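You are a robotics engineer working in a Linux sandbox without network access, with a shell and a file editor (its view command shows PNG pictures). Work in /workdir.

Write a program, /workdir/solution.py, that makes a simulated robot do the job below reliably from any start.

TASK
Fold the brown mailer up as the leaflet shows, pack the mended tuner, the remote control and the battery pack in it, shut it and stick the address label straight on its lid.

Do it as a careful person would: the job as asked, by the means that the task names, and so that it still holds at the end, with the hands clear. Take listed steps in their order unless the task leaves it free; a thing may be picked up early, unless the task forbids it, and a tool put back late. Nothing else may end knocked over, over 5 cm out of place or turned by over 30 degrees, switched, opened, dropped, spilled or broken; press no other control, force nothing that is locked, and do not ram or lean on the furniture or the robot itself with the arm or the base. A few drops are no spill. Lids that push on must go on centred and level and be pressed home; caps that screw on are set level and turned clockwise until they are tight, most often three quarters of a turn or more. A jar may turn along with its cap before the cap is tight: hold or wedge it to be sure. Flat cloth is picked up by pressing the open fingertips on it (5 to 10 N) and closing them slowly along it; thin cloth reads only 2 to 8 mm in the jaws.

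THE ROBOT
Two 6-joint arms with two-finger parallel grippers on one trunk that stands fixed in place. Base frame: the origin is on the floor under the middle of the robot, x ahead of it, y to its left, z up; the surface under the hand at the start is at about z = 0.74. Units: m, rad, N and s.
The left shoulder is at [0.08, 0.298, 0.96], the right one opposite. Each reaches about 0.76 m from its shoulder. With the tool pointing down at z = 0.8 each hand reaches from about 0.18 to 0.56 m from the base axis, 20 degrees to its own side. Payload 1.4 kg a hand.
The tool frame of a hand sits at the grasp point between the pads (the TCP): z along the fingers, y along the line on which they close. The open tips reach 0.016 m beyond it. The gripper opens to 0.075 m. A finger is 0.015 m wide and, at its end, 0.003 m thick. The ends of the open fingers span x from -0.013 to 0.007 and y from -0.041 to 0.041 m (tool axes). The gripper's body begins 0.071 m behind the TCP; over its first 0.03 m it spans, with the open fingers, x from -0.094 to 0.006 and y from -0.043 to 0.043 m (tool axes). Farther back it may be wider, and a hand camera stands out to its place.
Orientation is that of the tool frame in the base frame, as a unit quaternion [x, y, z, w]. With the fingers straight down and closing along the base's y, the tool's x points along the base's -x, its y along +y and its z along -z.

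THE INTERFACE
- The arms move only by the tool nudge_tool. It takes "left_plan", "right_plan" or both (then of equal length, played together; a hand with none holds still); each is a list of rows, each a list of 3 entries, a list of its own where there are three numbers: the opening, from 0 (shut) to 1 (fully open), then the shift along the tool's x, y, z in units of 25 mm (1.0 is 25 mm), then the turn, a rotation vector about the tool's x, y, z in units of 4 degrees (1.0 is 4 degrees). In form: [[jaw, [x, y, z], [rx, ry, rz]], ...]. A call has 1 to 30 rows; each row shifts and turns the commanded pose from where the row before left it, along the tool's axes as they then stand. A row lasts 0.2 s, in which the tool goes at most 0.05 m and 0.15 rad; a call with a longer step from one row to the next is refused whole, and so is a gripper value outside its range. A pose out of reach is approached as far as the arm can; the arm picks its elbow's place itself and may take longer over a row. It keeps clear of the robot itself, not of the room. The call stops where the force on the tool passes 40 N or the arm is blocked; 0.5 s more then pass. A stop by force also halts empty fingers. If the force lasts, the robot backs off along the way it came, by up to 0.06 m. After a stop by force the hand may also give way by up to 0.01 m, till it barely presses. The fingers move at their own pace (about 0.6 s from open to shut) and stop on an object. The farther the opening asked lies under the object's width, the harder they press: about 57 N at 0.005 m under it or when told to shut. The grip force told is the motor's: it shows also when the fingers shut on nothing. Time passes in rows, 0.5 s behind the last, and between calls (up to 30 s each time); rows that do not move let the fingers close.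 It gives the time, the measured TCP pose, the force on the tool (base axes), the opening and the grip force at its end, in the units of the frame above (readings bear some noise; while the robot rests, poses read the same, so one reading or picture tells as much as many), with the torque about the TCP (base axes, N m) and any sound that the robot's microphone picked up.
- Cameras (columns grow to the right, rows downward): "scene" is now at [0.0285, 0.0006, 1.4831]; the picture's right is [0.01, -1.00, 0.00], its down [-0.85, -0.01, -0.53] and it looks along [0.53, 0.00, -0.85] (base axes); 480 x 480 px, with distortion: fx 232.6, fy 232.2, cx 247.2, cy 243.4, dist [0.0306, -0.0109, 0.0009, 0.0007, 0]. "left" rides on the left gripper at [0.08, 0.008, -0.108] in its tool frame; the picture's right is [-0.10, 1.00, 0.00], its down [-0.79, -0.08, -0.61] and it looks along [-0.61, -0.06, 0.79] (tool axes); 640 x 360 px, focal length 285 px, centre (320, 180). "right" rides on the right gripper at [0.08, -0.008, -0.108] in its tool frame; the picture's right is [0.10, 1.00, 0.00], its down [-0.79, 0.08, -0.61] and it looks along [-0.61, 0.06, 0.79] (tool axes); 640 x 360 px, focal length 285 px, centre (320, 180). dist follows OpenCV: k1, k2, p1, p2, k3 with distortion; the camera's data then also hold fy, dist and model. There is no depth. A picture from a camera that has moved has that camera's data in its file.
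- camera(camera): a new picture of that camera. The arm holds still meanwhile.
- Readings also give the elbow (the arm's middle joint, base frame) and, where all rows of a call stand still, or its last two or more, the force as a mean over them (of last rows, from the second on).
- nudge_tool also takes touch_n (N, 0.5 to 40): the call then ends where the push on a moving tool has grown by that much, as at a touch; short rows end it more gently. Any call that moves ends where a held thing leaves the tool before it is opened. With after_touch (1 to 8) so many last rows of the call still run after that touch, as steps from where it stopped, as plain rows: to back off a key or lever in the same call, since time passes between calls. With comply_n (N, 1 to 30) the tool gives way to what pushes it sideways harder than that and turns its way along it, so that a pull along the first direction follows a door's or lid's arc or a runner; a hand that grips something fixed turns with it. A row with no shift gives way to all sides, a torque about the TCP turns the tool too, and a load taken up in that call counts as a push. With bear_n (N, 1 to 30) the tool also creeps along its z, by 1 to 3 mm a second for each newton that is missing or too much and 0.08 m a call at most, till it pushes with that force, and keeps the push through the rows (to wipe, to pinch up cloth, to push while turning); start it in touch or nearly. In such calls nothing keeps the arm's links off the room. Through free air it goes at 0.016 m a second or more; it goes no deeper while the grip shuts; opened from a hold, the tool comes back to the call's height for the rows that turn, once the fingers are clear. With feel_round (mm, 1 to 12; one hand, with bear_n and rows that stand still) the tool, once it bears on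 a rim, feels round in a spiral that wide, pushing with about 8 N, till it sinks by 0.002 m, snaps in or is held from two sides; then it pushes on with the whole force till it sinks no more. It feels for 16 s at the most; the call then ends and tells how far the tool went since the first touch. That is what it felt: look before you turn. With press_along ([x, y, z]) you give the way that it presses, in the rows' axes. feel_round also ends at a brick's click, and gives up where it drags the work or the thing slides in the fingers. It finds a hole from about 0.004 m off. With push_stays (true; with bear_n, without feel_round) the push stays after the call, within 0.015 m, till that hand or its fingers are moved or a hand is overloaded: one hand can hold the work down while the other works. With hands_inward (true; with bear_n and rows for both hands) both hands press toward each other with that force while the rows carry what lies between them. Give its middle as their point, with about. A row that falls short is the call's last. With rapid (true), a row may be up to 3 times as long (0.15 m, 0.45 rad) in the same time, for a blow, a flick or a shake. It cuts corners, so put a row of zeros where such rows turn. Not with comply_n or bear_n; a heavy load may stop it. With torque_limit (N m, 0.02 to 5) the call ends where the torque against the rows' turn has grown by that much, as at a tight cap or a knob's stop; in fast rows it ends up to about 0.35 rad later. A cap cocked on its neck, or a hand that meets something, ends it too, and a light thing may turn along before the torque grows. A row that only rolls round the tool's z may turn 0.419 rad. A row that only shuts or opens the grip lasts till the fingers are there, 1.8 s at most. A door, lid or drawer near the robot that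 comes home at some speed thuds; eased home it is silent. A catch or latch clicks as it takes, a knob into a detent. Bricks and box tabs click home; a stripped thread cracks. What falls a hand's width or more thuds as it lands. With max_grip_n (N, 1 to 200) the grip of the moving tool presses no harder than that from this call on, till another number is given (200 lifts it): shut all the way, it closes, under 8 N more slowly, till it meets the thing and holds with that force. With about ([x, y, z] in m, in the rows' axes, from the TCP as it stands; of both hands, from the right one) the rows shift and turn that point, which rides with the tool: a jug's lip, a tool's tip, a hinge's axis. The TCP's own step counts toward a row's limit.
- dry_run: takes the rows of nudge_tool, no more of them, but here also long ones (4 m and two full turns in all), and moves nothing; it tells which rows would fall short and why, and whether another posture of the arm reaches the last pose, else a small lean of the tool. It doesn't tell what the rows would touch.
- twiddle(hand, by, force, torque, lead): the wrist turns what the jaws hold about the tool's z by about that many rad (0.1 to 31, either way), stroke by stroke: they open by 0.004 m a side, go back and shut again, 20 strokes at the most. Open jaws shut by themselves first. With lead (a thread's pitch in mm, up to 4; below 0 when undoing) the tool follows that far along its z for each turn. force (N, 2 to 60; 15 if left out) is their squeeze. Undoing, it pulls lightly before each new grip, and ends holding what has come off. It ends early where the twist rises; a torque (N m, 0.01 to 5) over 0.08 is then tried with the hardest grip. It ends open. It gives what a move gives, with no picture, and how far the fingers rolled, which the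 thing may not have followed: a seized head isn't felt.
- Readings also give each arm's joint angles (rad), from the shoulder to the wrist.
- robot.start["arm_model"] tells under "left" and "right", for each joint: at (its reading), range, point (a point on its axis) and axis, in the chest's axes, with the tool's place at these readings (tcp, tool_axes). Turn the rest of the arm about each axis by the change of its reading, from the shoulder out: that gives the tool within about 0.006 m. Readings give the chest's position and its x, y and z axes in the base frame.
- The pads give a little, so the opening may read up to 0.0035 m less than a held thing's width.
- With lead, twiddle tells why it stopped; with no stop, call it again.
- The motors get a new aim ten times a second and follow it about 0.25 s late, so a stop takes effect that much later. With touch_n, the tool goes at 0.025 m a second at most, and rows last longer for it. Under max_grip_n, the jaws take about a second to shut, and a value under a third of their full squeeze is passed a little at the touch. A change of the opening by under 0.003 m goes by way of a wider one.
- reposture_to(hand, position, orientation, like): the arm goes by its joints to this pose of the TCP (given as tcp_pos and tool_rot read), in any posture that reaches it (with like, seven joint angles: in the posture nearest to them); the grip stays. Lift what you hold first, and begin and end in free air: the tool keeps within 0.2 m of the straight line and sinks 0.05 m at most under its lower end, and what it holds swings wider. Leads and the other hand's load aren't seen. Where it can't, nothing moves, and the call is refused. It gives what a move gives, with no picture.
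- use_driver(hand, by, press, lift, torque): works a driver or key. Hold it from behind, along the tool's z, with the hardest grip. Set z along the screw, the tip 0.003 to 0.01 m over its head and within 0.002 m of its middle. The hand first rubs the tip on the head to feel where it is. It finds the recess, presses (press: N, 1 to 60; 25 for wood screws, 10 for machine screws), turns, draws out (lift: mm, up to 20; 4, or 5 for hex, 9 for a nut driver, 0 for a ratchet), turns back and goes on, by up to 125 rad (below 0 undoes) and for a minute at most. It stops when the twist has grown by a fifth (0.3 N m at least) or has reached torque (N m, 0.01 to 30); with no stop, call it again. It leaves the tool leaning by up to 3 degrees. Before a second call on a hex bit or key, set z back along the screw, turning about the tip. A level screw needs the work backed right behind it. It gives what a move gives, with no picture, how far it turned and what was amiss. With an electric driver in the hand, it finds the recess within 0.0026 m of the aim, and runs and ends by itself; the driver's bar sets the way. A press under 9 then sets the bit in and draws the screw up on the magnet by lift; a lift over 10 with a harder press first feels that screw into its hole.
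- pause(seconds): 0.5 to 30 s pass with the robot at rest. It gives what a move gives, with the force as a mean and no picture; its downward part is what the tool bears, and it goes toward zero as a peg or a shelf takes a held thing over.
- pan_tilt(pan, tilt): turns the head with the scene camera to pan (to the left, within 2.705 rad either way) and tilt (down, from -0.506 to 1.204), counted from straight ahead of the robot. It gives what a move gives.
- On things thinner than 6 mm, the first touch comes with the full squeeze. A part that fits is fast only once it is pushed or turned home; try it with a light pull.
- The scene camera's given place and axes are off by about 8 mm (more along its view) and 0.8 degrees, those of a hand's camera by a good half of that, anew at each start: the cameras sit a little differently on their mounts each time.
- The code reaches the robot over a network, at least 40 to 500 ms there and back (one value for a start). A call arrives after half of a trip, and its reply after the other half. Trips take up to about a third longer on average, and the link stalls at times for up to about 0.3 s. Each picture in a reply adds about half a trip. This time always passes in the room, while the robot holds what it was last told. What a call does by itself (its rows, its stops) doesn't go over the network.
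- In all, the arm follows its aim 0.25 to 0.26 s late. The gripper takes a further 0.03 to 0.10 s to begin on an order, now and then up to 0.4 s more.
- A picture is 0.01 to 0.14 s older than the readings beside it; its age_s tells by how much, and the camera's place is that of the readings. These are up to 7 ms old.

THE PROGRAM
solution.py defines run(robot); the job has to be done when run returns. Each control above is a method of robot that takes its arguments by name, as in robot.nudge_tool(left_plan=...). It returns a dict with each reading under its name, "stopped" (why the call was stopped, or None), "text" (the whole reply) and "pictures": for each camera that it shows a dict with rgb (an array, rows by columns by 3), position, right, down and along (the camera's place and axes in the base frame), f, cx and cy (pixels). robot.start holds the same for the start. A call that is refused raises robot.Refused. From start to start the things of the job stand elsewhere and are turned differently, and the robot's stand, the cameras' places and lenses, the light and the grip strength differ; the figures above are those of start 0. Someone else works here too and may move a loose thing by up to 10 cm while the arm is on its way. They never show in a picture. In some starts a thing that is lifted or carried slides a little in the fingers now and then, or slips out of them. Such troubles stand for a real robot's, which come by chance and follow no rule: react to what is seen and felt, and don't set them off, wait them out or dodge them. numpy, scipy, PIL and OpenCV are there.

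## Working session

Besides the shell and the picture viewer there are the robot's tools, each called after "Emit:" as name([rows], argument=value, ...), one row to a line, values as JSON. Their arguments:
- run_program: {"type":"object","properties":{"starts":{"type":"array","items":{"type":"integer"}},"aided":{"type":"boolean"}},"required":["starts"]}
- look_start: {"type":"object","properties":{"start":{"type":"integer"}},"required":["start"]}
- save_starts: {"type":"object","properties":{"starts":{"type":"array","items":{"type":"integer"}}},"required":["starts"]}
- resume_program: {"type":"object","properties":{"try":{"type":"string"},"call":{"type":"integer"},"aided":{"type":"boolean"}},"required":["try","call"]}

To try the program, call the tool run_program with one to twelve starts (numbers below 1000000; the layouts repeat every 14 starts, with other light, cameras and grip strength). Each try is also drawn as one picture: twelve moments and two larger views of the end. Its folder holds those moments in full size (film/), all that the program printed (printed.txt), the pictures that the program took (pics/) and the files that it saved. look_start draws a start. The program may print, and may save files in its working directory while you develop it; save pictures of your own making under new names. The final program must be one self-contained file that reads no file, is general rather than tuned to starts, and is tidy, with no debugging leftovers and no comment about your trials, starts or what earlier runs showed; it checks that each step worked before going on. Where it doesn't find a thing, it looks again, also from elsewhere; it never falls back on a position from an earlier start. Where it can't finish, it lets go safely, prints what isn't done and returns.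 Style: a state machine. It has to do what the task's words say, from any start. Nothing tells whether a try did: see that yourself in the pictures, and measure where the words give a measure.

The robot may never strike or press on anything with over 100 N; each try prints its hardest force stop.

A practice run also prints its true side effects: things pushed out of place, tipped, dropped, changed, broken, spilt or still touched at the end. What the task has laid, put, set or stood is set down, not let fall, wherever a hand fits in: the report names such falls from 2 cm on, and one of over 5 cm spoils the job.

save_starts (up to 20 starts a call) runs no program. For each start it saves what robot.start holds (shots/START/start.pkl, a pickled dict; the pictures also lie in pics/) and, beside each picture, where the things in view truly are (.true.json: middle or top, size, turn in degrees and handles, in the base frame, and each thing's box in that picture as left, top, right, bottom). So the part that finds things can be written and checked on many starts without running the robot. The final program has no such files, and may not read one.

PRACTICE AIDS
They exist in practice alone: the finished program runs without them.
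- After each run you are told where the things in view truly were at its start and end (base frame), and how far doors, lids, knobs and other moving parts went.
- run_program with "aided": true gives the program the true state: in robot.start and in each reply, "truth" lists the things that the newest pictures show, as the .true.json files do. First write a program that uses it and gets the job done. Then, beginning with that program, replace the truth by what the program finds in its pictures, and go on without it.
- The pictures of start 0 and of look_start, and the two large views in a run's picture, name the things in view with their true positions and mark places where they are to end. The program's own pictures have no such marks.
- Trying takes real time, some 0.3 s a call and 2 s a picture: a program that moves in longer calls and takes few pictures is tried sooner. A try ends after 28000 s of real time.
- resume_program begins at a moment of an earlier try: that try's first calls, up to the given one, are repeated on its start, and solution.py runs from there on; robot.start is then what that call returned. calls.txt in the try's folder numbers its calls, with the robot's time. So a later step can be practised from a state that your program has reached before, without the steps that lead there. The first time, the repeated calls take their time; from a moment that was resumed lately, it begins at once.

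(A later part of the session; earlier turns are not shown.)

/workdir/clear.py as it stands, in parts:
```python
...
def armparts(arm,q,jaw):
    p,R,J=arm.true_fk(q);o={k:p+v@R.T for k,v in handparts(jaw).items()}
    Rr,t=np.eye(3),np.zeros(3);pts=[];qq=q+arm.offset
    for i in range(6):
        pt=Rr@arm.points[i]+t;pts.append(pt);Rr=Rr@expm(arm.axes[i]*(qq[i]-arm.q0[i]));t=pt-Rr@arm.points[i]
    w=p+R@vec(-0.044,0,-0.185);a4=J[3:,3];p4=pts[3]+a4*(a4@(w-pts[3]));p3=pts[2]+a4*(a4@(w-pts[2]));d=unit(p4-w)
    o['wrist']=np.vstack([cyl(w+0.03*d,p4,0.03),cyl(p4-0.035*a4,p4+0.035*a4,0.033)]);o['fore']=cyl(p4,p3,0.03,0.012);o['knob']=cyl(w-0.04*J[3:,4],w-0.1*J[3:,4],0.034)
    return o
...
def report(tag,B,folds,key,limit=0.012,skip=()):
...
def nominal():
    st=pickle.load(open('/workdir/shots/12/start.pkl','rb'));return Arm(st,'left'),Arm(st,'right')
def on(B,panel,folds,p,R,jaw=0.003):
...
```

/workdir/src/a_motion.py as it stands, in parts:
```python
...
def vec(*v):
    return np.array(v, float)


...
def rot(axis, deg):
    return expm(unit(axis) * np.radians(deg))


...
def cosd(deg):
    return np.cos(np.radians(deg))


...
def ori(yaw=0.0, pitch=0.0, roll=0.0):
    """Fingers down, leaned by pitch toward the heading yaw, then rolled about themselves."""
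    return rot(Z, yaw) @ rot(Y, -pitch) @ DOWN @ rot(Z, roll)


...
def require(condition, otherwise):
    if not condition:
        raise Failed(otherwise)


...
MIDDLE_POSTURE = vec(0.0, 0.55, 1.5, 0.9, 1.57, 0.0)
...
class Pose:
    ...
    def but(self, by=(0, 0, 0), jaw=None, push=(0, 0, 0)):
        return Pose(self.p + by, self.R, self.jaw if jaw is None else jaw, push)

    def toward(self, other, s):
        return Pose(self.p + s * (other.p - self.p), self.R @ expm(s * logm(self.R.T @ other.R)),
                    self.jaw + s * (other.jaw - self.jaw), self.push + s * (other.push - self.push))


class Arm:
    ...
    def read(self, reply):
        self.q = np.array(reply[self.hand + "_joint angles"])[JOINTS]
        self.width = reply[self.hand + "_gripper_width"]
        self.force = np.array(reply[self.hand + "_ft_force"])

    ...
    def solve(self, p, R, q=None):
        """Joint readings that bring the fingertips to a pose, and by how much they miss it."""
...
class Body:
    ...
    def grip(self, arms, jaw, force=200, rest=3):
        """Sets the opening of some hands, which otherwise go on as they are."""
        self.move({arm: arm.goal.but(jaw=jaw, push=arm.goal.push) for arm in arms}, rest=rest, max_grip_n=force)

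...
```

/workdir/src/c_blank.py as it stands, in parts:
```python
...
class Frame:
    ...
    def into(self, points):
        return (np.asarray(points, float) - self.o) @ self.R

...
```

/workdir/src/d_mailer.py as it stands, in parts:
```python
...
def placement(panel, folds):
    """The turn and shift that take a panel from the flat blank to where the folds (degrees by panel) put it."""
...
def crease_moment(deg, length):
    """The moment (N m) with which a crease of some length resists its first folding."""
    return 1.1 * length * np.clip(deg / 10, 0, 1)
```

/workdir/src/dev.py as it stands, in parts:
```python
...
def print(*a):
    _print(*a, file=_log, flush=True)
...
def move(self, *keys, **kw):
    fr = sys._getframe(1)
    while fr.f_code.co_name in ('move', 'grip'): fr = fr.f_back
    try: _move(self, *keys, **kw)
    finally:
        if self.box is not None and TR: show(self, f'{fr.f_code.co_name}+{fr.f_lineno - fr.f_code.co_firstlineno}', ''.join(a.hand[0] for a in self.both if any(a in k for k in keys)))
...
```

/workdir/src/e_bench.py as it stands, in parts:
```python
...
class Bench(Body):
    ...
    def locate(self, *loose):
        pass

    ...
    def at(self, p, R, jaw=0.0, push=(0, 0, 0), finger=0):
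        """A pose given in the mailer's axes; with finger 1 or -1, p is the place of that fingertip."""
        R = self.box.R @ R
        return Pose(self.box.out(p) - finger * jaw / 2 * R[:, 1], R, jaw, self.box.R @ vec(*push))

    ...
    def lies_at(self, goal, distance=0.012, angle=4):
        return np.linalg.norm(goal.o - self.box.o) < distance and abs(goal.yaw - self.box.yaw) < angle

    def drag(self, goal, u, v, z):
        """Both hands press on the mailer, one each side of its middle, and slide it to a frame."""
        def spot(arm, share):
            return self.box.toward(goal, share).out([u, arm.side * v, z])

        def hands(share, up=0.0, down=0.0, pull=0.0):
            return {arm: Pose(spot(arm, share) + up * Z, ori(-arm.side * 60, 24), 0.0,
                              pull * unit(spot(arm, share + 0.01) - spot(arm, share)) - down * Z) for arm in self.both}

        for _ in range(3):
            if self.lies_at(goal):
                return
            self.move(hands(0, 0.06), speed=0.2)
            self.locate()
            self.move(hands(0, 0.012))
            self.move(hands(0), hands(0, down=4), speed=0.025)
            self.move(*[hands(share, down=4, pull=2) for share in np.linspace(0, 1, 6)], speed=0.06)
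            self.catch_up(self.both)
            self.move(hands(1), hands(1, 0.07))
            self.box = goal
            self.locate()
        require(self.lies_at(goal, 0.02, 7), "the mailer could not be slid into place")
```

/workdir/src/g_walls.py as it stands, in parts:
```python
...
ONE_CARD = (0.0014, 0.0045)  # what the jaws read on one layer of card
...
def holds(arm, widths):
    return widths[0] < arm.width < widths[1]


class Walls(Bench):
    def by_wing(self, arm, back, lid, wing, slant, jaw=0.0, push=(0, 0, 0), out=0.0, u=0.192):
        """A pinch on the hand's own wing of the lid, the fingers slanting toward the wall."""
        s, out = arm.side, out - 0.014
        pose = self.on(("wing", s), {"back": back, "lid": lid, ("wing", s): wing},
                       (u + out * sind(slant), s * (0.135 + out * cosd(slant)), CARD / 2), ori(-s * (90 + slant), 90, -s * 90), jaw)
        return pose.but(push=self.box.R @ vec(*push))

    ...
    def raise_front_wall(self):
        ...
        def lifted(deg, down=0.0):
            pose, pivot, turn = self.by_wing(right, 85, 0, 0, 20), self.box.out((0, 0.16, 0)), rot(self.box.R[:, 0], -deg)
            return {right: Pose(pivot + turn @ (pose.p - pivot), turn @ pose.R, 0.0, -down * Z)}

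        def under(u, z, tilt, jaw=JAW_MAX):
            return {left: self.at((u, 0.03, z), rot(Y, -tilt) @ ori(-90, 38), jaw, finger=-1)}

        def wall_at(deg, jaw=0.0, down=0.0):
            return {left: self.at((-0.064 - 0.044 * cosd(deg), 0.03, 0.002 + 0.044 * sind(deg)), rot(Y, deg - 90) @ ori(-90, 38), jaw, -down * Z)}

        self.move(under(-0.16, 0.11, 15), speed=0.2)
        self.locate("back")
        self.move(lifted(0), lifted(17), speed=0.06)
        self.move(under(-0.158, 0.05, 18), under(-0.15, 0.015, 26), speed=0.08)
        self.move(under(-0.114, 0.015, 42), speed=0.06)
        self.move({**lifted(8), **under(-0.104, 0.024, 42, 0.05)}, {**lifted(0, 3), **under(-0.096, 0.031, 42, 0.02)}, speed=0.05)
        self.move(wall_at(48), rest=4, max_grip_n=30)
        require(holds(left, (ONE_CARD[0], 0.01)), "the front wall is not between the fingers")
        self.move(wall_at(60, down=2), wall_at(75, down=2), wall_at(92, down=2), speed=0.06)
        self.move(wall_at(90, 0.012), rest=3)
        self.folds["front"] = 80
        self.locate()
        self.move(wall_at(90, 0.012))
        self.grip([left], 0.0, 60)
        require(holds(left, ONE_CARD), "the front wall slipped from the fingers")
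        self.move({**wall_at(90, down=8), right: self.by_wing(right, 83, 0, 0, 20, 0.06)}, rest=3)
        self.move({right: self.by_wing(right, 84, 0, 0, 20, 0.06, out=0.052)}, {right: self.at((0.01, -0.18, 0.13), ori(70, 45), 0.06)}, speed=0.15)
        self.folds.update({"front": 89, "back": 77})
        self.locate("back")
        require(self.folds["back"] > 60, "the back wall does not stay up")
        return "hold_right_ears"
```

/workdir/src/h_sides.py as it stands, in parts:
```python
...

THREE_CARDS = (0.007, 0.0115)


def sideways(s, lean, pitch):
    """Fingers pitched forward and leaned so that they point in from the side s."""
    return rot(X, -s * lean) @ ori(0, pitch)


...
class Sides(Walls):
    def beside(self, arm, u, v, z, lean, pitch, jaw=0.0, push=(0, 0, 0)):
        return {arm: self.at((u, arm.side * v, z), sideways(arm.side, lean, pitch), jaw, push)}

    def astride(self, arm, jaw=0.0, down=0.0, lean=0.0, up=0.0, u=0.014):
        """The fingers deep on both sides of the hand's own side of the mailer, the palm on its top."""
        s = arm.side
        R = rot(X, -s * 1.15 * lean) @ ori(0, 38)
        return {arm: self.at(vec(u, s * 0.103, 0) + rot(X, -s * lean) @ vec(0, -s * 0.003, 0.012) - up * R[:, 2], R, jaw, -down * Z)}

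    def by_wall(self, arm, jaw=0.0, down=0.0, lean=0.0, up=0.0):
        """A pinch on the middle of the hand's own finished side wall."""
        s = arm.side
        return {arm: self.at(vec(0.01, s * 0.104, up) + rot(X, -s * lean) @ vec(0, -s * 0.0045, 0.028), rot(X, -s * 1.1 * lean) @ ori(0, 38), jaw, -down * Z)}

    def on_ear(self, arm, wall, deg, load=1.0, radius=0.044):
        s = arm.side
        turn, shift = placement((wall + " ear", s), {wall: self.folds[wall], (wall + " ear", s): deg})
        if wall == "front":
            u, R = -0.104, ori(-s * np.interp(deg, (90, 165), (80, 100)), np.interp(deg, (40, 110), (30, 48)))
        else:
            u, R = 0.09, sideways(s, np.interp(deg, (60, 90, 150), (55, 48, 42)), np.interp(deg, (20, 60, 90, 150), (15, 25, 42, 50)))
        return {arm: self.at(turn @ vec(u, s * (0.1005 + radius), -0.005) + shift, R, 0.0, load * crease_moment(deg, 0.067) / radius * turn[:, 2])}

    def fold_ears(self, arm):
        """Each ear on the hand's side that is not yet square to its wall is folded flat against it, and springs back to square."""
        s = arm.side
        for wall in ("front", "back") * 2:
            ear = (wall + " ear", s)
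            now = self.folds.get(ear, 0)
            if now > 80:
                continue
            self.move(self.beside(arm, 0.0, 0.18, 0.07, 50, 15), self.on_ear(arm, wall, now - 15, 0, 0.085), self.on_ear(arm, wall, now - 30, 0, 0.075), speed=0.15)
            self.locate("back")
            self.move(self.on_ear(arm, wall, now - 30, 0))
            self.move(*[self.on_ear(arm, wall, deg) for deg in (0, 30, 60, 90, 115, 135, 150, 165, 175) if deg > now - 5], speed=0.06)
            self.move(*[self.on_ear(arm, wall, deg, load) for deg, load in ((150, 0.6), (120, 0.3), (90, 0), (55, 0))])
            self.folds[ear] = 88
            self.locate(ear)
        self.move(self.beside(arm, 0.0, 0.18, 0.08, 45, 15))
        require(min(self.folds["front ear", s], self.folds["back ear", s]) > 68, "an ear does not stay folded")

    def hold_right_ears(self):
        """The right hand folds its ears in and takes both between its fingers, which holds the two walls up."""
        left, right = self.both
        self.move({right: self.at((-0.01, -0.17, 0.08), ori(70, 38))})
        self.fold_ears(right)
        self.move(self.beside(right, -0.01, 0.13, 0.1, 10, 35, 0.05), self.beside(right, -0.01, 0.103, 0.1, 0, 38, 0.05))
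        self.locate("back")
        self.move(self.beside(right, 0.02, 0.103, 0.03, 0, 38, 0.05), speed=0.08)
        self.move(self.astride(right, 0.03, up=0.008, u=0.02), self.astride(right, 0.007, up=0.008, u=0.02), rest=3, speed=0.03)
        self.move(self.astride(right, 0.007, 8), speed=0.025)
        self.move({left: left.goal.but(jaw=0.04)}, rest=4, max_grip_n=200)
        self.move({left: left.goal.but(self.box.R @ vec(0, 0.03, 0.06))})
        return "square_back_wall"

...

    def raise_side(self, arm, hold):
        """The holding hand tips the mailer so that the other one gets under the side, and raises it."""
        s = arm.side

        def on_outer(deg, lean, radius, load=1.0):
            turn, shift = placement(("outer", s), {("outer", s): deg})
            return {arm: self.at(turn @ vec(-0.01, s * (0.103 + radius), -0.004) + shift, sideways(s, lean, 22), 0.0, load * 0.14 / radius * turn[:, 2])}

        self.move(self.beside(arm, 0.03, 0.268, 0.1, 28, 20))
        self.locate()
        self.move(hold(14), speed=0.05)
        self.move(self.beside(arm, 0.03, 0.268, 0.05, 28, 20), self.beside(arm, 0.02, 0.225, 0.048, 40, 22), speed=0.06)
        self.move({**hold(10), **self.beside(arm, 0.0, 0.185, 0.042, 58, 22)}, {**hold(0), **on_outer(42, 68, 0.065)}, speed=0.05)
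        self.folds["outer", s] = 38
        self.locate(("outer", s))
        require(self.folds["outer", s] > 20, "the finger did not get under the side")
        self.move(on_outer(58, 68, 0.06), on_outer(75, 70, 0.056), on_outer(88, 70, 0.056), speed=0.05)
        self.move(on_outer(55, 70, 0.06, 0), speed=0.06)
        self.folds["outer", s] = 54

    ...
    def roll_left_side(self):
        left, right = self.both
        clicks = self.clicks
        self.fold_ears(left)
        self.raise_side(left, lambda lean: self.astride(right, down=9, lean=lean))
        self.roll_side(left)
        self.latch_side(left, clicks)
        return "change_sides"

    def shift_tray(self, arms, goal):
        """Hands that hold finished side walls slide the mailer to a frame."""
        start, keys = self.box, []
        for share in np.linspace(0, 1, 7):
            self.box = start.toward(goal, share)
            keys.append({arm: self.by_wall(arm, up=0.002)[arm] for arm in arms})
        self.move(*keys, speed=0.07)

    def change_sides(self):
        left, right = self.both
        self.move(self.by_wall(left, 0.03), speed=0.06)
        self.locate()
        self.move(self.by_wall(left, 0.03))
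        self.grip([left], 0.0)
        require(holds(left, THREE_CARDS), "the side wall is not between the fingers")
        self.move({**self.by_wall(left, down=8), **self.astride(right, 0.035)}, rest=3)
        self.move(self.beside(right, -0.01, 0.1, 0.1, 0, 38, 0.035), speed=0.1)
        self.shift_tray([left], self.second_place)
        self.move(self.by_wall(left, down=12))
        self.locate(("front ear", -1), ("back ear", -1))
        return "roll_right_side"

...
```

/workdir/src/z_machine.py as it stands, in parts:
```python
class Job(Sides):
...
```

View /workdir/v/a.png

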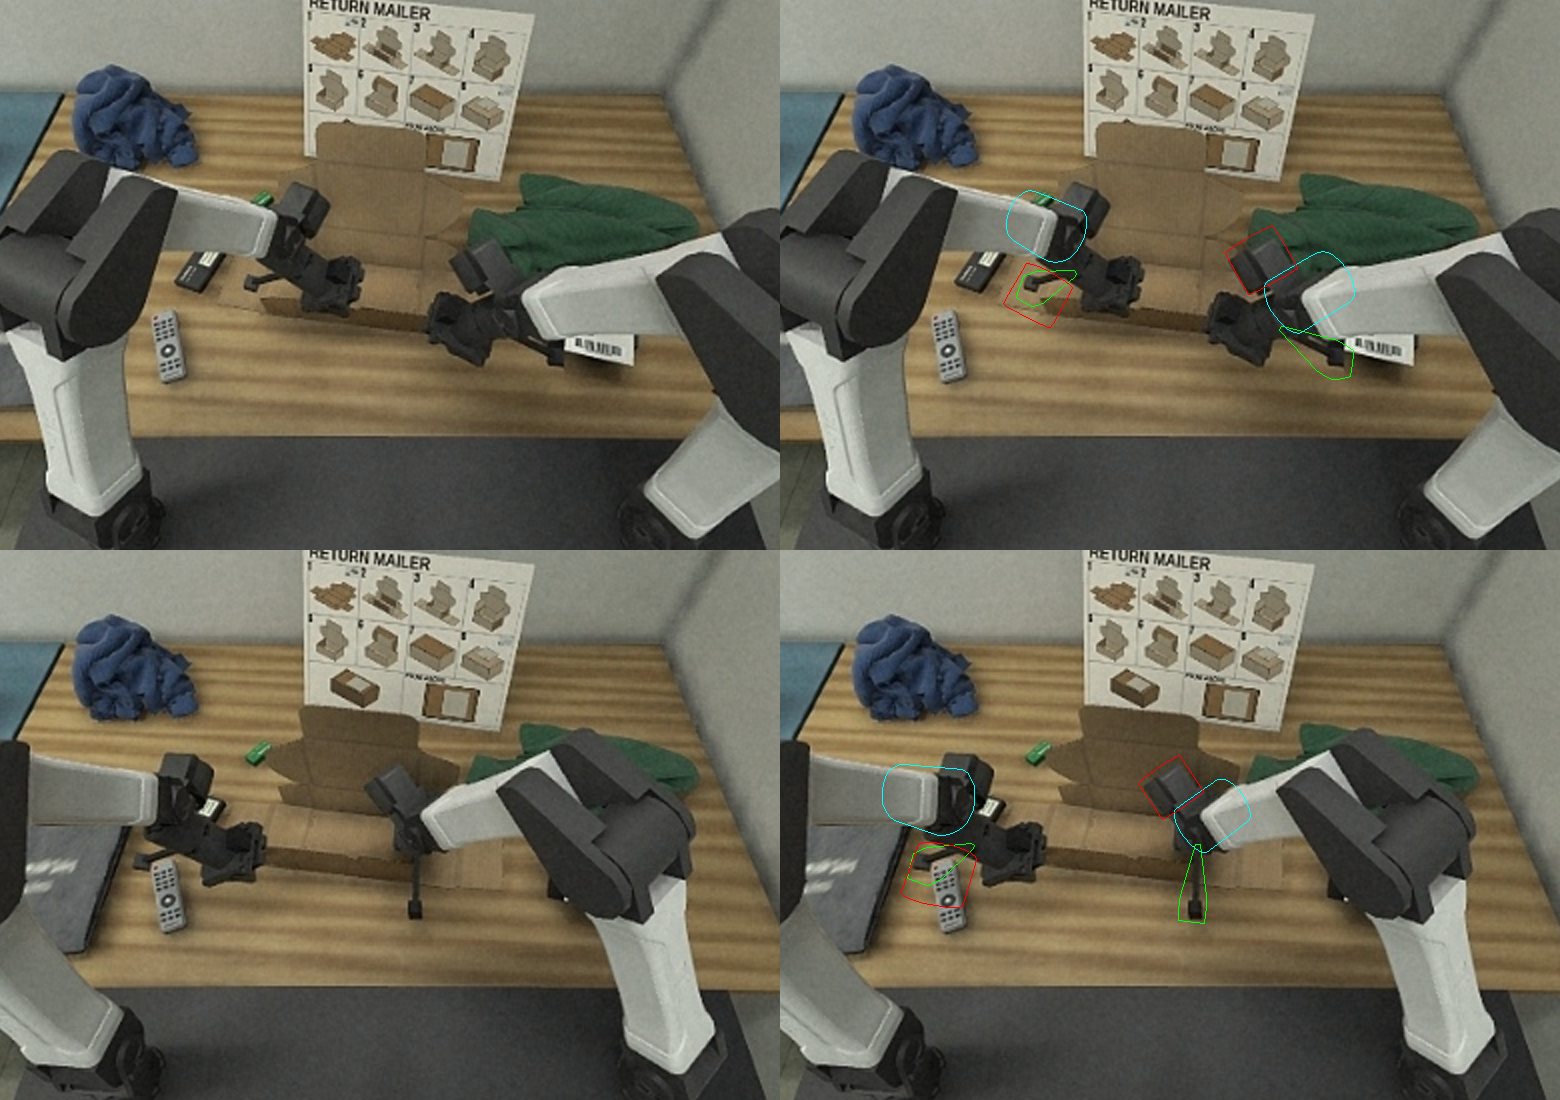

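```bash
cd /workdir; sed -i 's/cyl(w-0.04\*J\[3:,4\],w-0.1\*J\[3:,4\],0.034)/cyl(w+arm.side*0.04*J[3:,4],w+arm.side*0.095*J[3:,4],0.032)/' clear.py; cat >> lib.py <<'EOF'
def looks(run):
    f=open(f'/workdir/runs/{run}/looks.pkl','rb')
    while f.peek(1): yield pickle.load(f)
EOF
python3 /tmp/t1.py front > /tmp/o1.txt & python3 /tmp/t1.py back | sed 's/np.float64//'; wait; cat /tmp/o1.txt| sed 's/np.float64//'
```

```text
left back other ear 0
   (20, 35, 90, (22, 'plate/front'), (8.8))
   (40, 35, 90, (20, 'plate/front'), (10.6))
   (30, 35, 90, (20, 'plate/front'), (9.6))
   (30, 30, 90, (18, 'plate/wing+'), (8.4))
   (20, 30, 90, (18, 'plate/lid'), (7.5))
   (30, 55, -15, (17, 'cam/t'), (11.3))
left back other ear 88
   (20, 35, 90, (21, 'plate/front ear+'), (8.8))
   (20, 30, 90, (18, 'plate/lid'), (7.5))
   (20, 40, 75, (16, 'plate/front'), (7.3))
   (30, 40, 75, (15, 'plate/front'), (8.3))
   (20, 40, 90, (15, 'plate/front'), (10.1))
   (30, 45, 60, (14, 'plate/front'), (8.0))
right back other ear 0
   (20, 35, 90, (23, 'plate/front'), (8.8))
   (30, 35, 90, (21, 'plate/front'), (9.7))
   (40, 35, 90, (20, 'plate/front'), (10.5))
   (20, 30, 90, (18, 'plate/wing-'), (7.6))
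   (30, 30, 90, (17, 'plate/wing-'), (8.4))
   (40, 30, 90, (16, 'plate/wing-'), (9.2))
right back other ear 88
   (20, 35, 90, (20, 'plate/front ear-'), (8.8))
   (20, 30, 90, (18, 'plate/wing-'), (7.6))
   (30, 40, 75, (16, 'plate/lid'), (8.2))
   (20, 40, 90, (16, 'plate/front'), (10.1))
   (20, 40, 75, (16, 'plate/lid'), (7.3))
   (20, 50, 45, (13, 'plate/lid'), (8.2))
left front other ear 0
   (70, 5, 0, (19, 'plate/t'), (4.5))
   (70, 0, 0, (14, 'plate/wing+'), (6.2))
   (60, 5, 0, (15, 'knob/wing+'), (4.1))
   (60, 0, 0, (11, 'knob/wing+'), (5.8))
   (70, 0, 15, (10, 'plate/back ear+'), (4.4))
   (60, 5, -15, (15, 'plate/wing+'), (3.5))
left front other ear 88
   (70, 5, 0, (19, 'plate/t'), (4.5))
   (60, 5, 0, (15, 'knob/wing+'), (4.1))
   (70, -5, 30, (10, 'plate/wing+'), (5.3))
   (60, 5, -15, (15, 'plate/wing+'), (3.5))
   (70, 0, 30, (12, 'cam/t'), (3.5))
   (50, -5, -45, (9, 'plate/t'), (4.0))
right front other ear 0
   (70, 0, 0, (15, 'plate/wing-'), (6.2))
   (70, 5, 0, (19, 'plate/t'), (4.5))
   (60, 5, 0, (16, 'knob/wing-'), (4.1))
   (50, -5, 75, (12, 'knob/wing-'), (4.7))
   (70, 0, 15, (10, 'plate/back ear-'), (4.5))
   (60, 0, 0, (10, 'knob/wing-'), (5.8))
right front other ear 88
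   (70, 5, 0, (19, 'plate/t'), (4.5))
   (60, 5, 0, (16, 'knob/wing-'), (4.1))
   (50, -5, 75, (12, 'knob/wing-'), (4.7))
   (70, -5, 30, (10, 'plate/wing-'), (5.2))
   (60, 5, -15, (15, 'plate/wing-'), (3.5))
   (70, 0, 30, (12, 'cam/t'), (3.4))
```

```bash
cd /workdir; python3 - <<'EOF'
p='src/h_sides.py';s=open(p).read()
s=s.replace('''def sideways(s, lean, pitch):
    """Fingers pitched forward and leaned so that they point in from the side s."""
    return rot(X, -s * lean) @ ori(0, pitch)
''','''EAR_PUSH = {  # where an ear is pushed, and the fingers' lean, pitch and roll by the ear's angle
    "front": (-0.104, {0: (52, 38, 0), 60: (56, 25, 0), 120: (62, 10, 0), 165: (66, 3, 0)}),
    "back": (0.092, {20: (56, 15, 0), 60: (55, 26, 0), 90: (50, 40, 15), 115: (40, 42, 50), 150: (26, 37, 85)})}


def sideways(s, lean, pitch, roll=0.0):
    """Fingers pitched forward and leaned so that they point in from the side s."""
    return rot(X, -s * lean) @ ori(0, pitch, s * roll)
''').replace("THREE_CARDS = (0.007, 0.0115)\n\n\n","THREE_CARDS = (0.007, 0.0115)\n")
a=s.index('    def on_ear');b=s.index("    def raise_side")
s=s[:a]+'''    def on_ear(self, arm, wall, deg, load=1.0, radius=0.044):
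        s, (u, leans) = arm.side, EAR_PUSH[wall]
        turn, shift = placement((wall + " ear", s), {wall: self.folds[wall], (wall + " ear", s): deg})
        R = sideways(s, *[np.interp(deg, list(leans), column) for column in zip(*leans.values())])
        return {arm: self.at(turn @ vec(u, s * (0.1005 + radius), -0.005) + shift, R, 0.0, load * crease_moment(deg, 0.067) / radius * turn[:, 2])}

    def fold_ear(self, arm, wall, to=174):
        """An ear is folded in; it springs back by about half."""
        ear, rest = (wall + " ear", arm.side), 0.53 * (to - 8)
        for _ in range(2):
            now = self.folds[ear]
            if now > rest - 10:
                return
            self.move(self.beside(arm, 0.0, 0.18, 0.07, 50, 15), self.on_ear(arm, wall, now - 15, 0, 0.085), self.on_ear(arm, wall, now - 30, 0, 0.075), speed=0.15)
            self.locate("back")
            self.move(self.on_ear(arm, wall, now - 30, 0))
            self.move(*[self.on_ear(arm, wall, deg) for deg in np.linspace(now, to, 9)], speed=0.07)
            self.move(*[self.on_ear(arm, wall, deg, load) for deg, load in zip(np.linspace(to, rest - 35, 6), (0.8, 0.6, 0.3, 0, 0, 0))])
            self.folds[ear] = rest
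            self.locate(ear)
        require(self.folds[ear] > rest - 18, "an ear does not stay folded")

    def hold_right_ears(self):
        """The right hand folds its ears in and takes both between its fingers, which holds the two walls up."""
        left, right = self.both
        self.fold_ear(right, "front")
        self.fold_ear(right, "back", 125)
        self.move(self.beside(right, -0.005, 0.17, 0.08, 45, 25), self.beside(right, -0.01, 0.13, 0.105, 10, 35, 0.07), self.beside(right, -0.01, 0.112, 0.105, 0, 38, 0.07))
        self.locate("back")
        self.move(self.beside(right, 0.02, 0.112, 0.03, 0, 38, 0.07), speed=0.08)
        self.move(self.astride(right, 0.007, up=0.008, u=0.02), rest=3, speed=0.015)
        self.move(self.astride(right, 0.007, 8), speed=0.025)
        self.move({left: left.goal.but(jaw=0.04)}, rest=4, max_grip_n=200)
        self.move({left: left.goal.but(self.box.R @ vec(0, 0.03, 0.06))})
        return "square_back_wall"

    def square_back_wall(self):
        """The left hand pulls the lid upright by its wing; then the right one clamps its ears."""
        left, right = self.both

        def round_wing(back, jaw, out=0.0, wing=20):
            return {left: self.by_wing(left, back, self.folds["lid"], wing, 18, jaw, out=out)}

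        self.move({left: self.at((-0.02, 0.17, 0.14), ori(-70, 45), 0.06)}, round_wing(self.folds["back"], 0.06, 0.055), speed=0.15)
        self.locate("front", "back")
        require(self.folds["front"] > 78, "the front wall fell back")
        self.move(round_wing(self.folds["back"], 0.06, 0.045), round_wing(self.folds["back"], 0.06, wing=12), speed=0.08)
        self.move(round_wing(92, 0.006, wing=3), speed=0.04, rest=2)
        self.folds["back"] = 89
        for _ in range(3):
            self.locate("back")
            if self.folds["back"] > 87:
                break
            self.move({left: left.goal.but(-0.12 * cosd(self.folds["back"]) * self.box.R[:, 0])}, speed=0.04)
        self.grip([right], 0.0)
        require(holds(right, ONE_CARD), "the ears are not between the fingers")
        self.move({**self.astride(right, down=9), **round_wing(89, 0.05, wing=3)}, rest=3)
        self.move(round_wing(89, 0.05, 0.055), {left: self.at((0.0, 0.19, 0.11), ori(-70, 50, -30))}, speed=0.15)
        return "roll_left_side"

'''+s[b:]
s=s.replace("        self.fold_ears(left)\n","        self.fold_ear(left, \"front\")\n        self.fold_ear(left, \"back\")\n").replace("        self.fold_ears(right)\n","        self.fold_ear(right, \"front\")\n        self.fold_ear(right, \"back\")\n")
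s=s.replace("        self.move(self.beside(arm, 0.03, 0.268, 0.1, 28, 20))\n","        self.move(self.beside(arm, 0.0, 0.18, 0.085, 45, 20), self.beside(arm, 0.03, 0.268, 0.1, 28, 20))\n")
a=s.index('    def shift_tray');b=s.index("    def change_sides")
s=s[:a]+s[b:]
s=s.replace("""        self.shift_tray([left], self.second_place)
        self.move(self.by_wall(left, down=12))""","""        self.move(self.by_wall(left, up=0.002))
        self.slide([left], self.second_place)
        self.move(self.by_wall(left, down=12))""")
open(p,'w').write(s)

p='src/e_bench.py';s=open(p).read()
s=s.replace('''    def drag(''','''    def slide(self, arms, goal):
        """Hands that have hold of the mailer slide it to a frame."""
        start = self.box
        grips = {arm: (start.into(arm.goal.p), start.R.T @ arm.goal.R, arm.goal.jaw) for arm in arms}
        keys = []
        for share in np.linspace(0.2, 1, 5):
            self.box = start.toward(goal, share)
            keys.append({arm: self.at(*grip) for arm, grip in grips.items()})
        self.move(*keys, speed=0.07)

    def bear_on(self, arm, force):
        """A hand that has hold of the mailer presses it on the table."""
        self.move({arm: arm.goal.but(push=-0.6 * force * Z)}, speed=0.04)
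        self.move({arm: arm.goal.but(arm.now.p - arm.goal.p, push=-force * Z)})

    def drag(''')
open(p,'w').write(s)

p='src/g_walls.py';s=open(p).read()
a=s.index('        self.move(lifted(0), lifted(17)');b=s.index('        self.folds.update({"front": 89, "back": 77})')
s=s[:a]+'''        self.move(lifted(0), lifted(20), speed=0.06)
        self.move(under(-0.165, 0.055, 18), under(-0.158, 0.022, 26), speed=0.08)
        self.move(under(-0.114, 0.022, 42), speed=0.06)
        self.move({**lifted(9), **under(-0.104, 0.027, 42, 0.05)}, {**lifted(0, 3), **under(-0.098, 0.032, 42, 0.02)}, speed=0.05)
        self.move(wall_at(48), rest=4, max_grip_n=40)
        require(holds(left, (ONE_CARD[0], 0.01)), "the front wall is not between the fingers")
        self.move(wall_at(60, down=2), wall_at(75, down=3), wall_at(92, down=4), speed=0.06, max_grip_n=200)
        require(holds(left, ONE_CARD), "the front wall slipped from the fingers")
        self.move({right: self.by_wing(right, 80, 0, 0, 20, 0.07)}, rest=3)
        self.move({right: self.by_wing(right, 82, 0, 10, 20, 0.07, out=0.055)}, {right: self.at((0.01, -0.19, 0.13), ori(70, 48, 20), 0.06)}, speed=0.15)
        self.folds.update({"front": 89, "back": 71})
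        self.locate("back")
        require(self.folds["back"] > 58, "the back wall does not stay up")
        if not self.lies_at(self.fold_place):
            self.slide([left], self.fold_place)
        self.bear_on(left, 8)
        return "hold_right_ears"
'''
s=s.replace("(u, 0.03, z)","(u, 0.035, z)").replace("cosd(deg), 0.03, 0.002","cosd(deg), 0.04, 0.002")
open(p,'w').write(s)
EOF
cat > /tmp/t1.py <<'EOF'
import sys; sys.path.insert(0,'/workdir')
from clear import *
class R: start=pickle.load(open('/workdir/shots/12/start.pkl','rb'))
for h,y,B in (('left',-0.05,89),('left',0.13,89),('right',0.0,68),('right',0.17,87)):
  j=Job(R); j.box=Frame([0.44,y,0.74],55*y if y<0.15 else 0); j.folds.update({'front':89,'back':B,'lid':1});a=j.arms[h]
  print(h,'y',y)
  for wall in ('front','back'):
    a.q_goal=a.solve(*[getattr(j.beside(a,0,0.18,0.07,50,15)[a],k) for k in 'pR'],MIDDLE_POSTURE)[0]
    for deg in (-30,0,30,60,75,90,105,120,135,150,168):
        j.folds[wall+' ear',a.side]=max(0,deg)
        b=io.StringIO();so=sys.stdout;sys.stdout=b
        report(f'{wall} {deg}',j.box,j.folds,j.on_ear(a,wall,deg),0.011,skip=(wall+' ear+',wall+' ear-',wall));sys.stdout=so
        t=b.getvalue().strip()
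        if not t.endswith(']'): print('  ',t)
    j.folds[wall+' ear',a.side]=88
EOF
python3 /tmp/t1.py
```

```text
left y -0.05
   front -30 | l q[ 18  35 159 -71  64  49] cam@206,814
   front 120 | l q[ 15  47 114 -19  36  38] f+/back ear+:8 plate/wing+:9
   front 135 | l q[ 16  48 113 -18  34  38] f+/back ear+:9
   back 90 | l q[ 20  41 131 -51  68  34] f-/front ear+:10 cam/table:15
   back 105 | l q[ 27  37 130 -44  78  12] f-/front ear+:1 plate/front ear+:6 f+/front ear+:8 cam/table:8
   back 120 | l q[ 33  36 126 -37  86  -8] f-/front ear+:0 f+/front ear+:1 plate/front ear+:1 plate/front:2 cam/table:17
   back 135 | l q[ 36  37 120 -26  90 -25] f-/front ear+:1 plate/front ear+:1 plate/front:2 f+/front ear+:3
   back 150 | l q[ 39  39 113 -17  94 -41] plate/front:8 plate/front ear+:10
left y 0.13
   front -30 | l q[-24  28 165 -54  40  22] wrist@236,887 cam@177,814
   front 0 | l q[-24  28 160 -48  39  21] wrist@256,888 cam@197,815
   front 120 | l q[-13  42 119   7  28   7] f+/back ear+:8 plate/wing+:9
   front 135 | l q[-11  43 118   9  27   6] f+/back ear+:9
   back 90 | l q[-10  35 144 -51  52  21] f-/front ear+:10 cam/table:15
   back 105 | l q[ -2  30 147 -50  63   0] f-/front ear+:1 plate/front ear+:6 f+/front ear+:8 cam/table:8
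   back 120 | l q[  6  27 147 -46  73 -18] f-/front ear+:0 f+/front ear+:1 plate/front ear+:1 plate/front:2 cam/table:17
   back 135 | l q[ 12  26 143 -37  80 -35] f-/front ear+:1 plate/front ear+:1 plate/front:2 f+/front ear+:3
   back 150 | l q[ 17  27 138 -29  85 -51] plate/front:8 plate/front ear+:10
right y 0.0
   front -30 | r q[  8  34 163 -73  58  44] cam@198,814
   back -30 | r q[ 1 60 84  8 37 23] plate/table:21
   back 105 | r q[ 19  33 134 -43  74   9] f+/front ear-:7 cam/table:21
   back 120 | r q[ 26  31 131 -36  82 -11] f+/front ear-:7 plate/front ear-:10
right y 0.17
   front -30 | r q[ 44  38 146 -65  89  64] cam@198,814
   front 120 | r q[ 31  52 107 -32  49  58] f-/back ear-:10
   back 90 | r q[ 38  46 118 -45  86  44] f+/front ear-:10 cam/table:16
   back 105 | r q[ 43  45 113 -35  94  22] f+/front ear-:1 plate/front ear-:7 f-/front ear-:8 cam/table:9
   back 120 | r q[ 47  46 105 -24  99   2] f+/front ear-:0 plate/front ear-:1 f-/front ear-:2 plate/front:3 cam/table:18
   back 135 | r q[ 49  49  95 -12 102 -15] f+/front ear-:2 plate/front ear-:2 plate/front:3 f-/front ear-:5
   back 150 | r q[ 51  53  85   0 104 -31] plate/front:9
```

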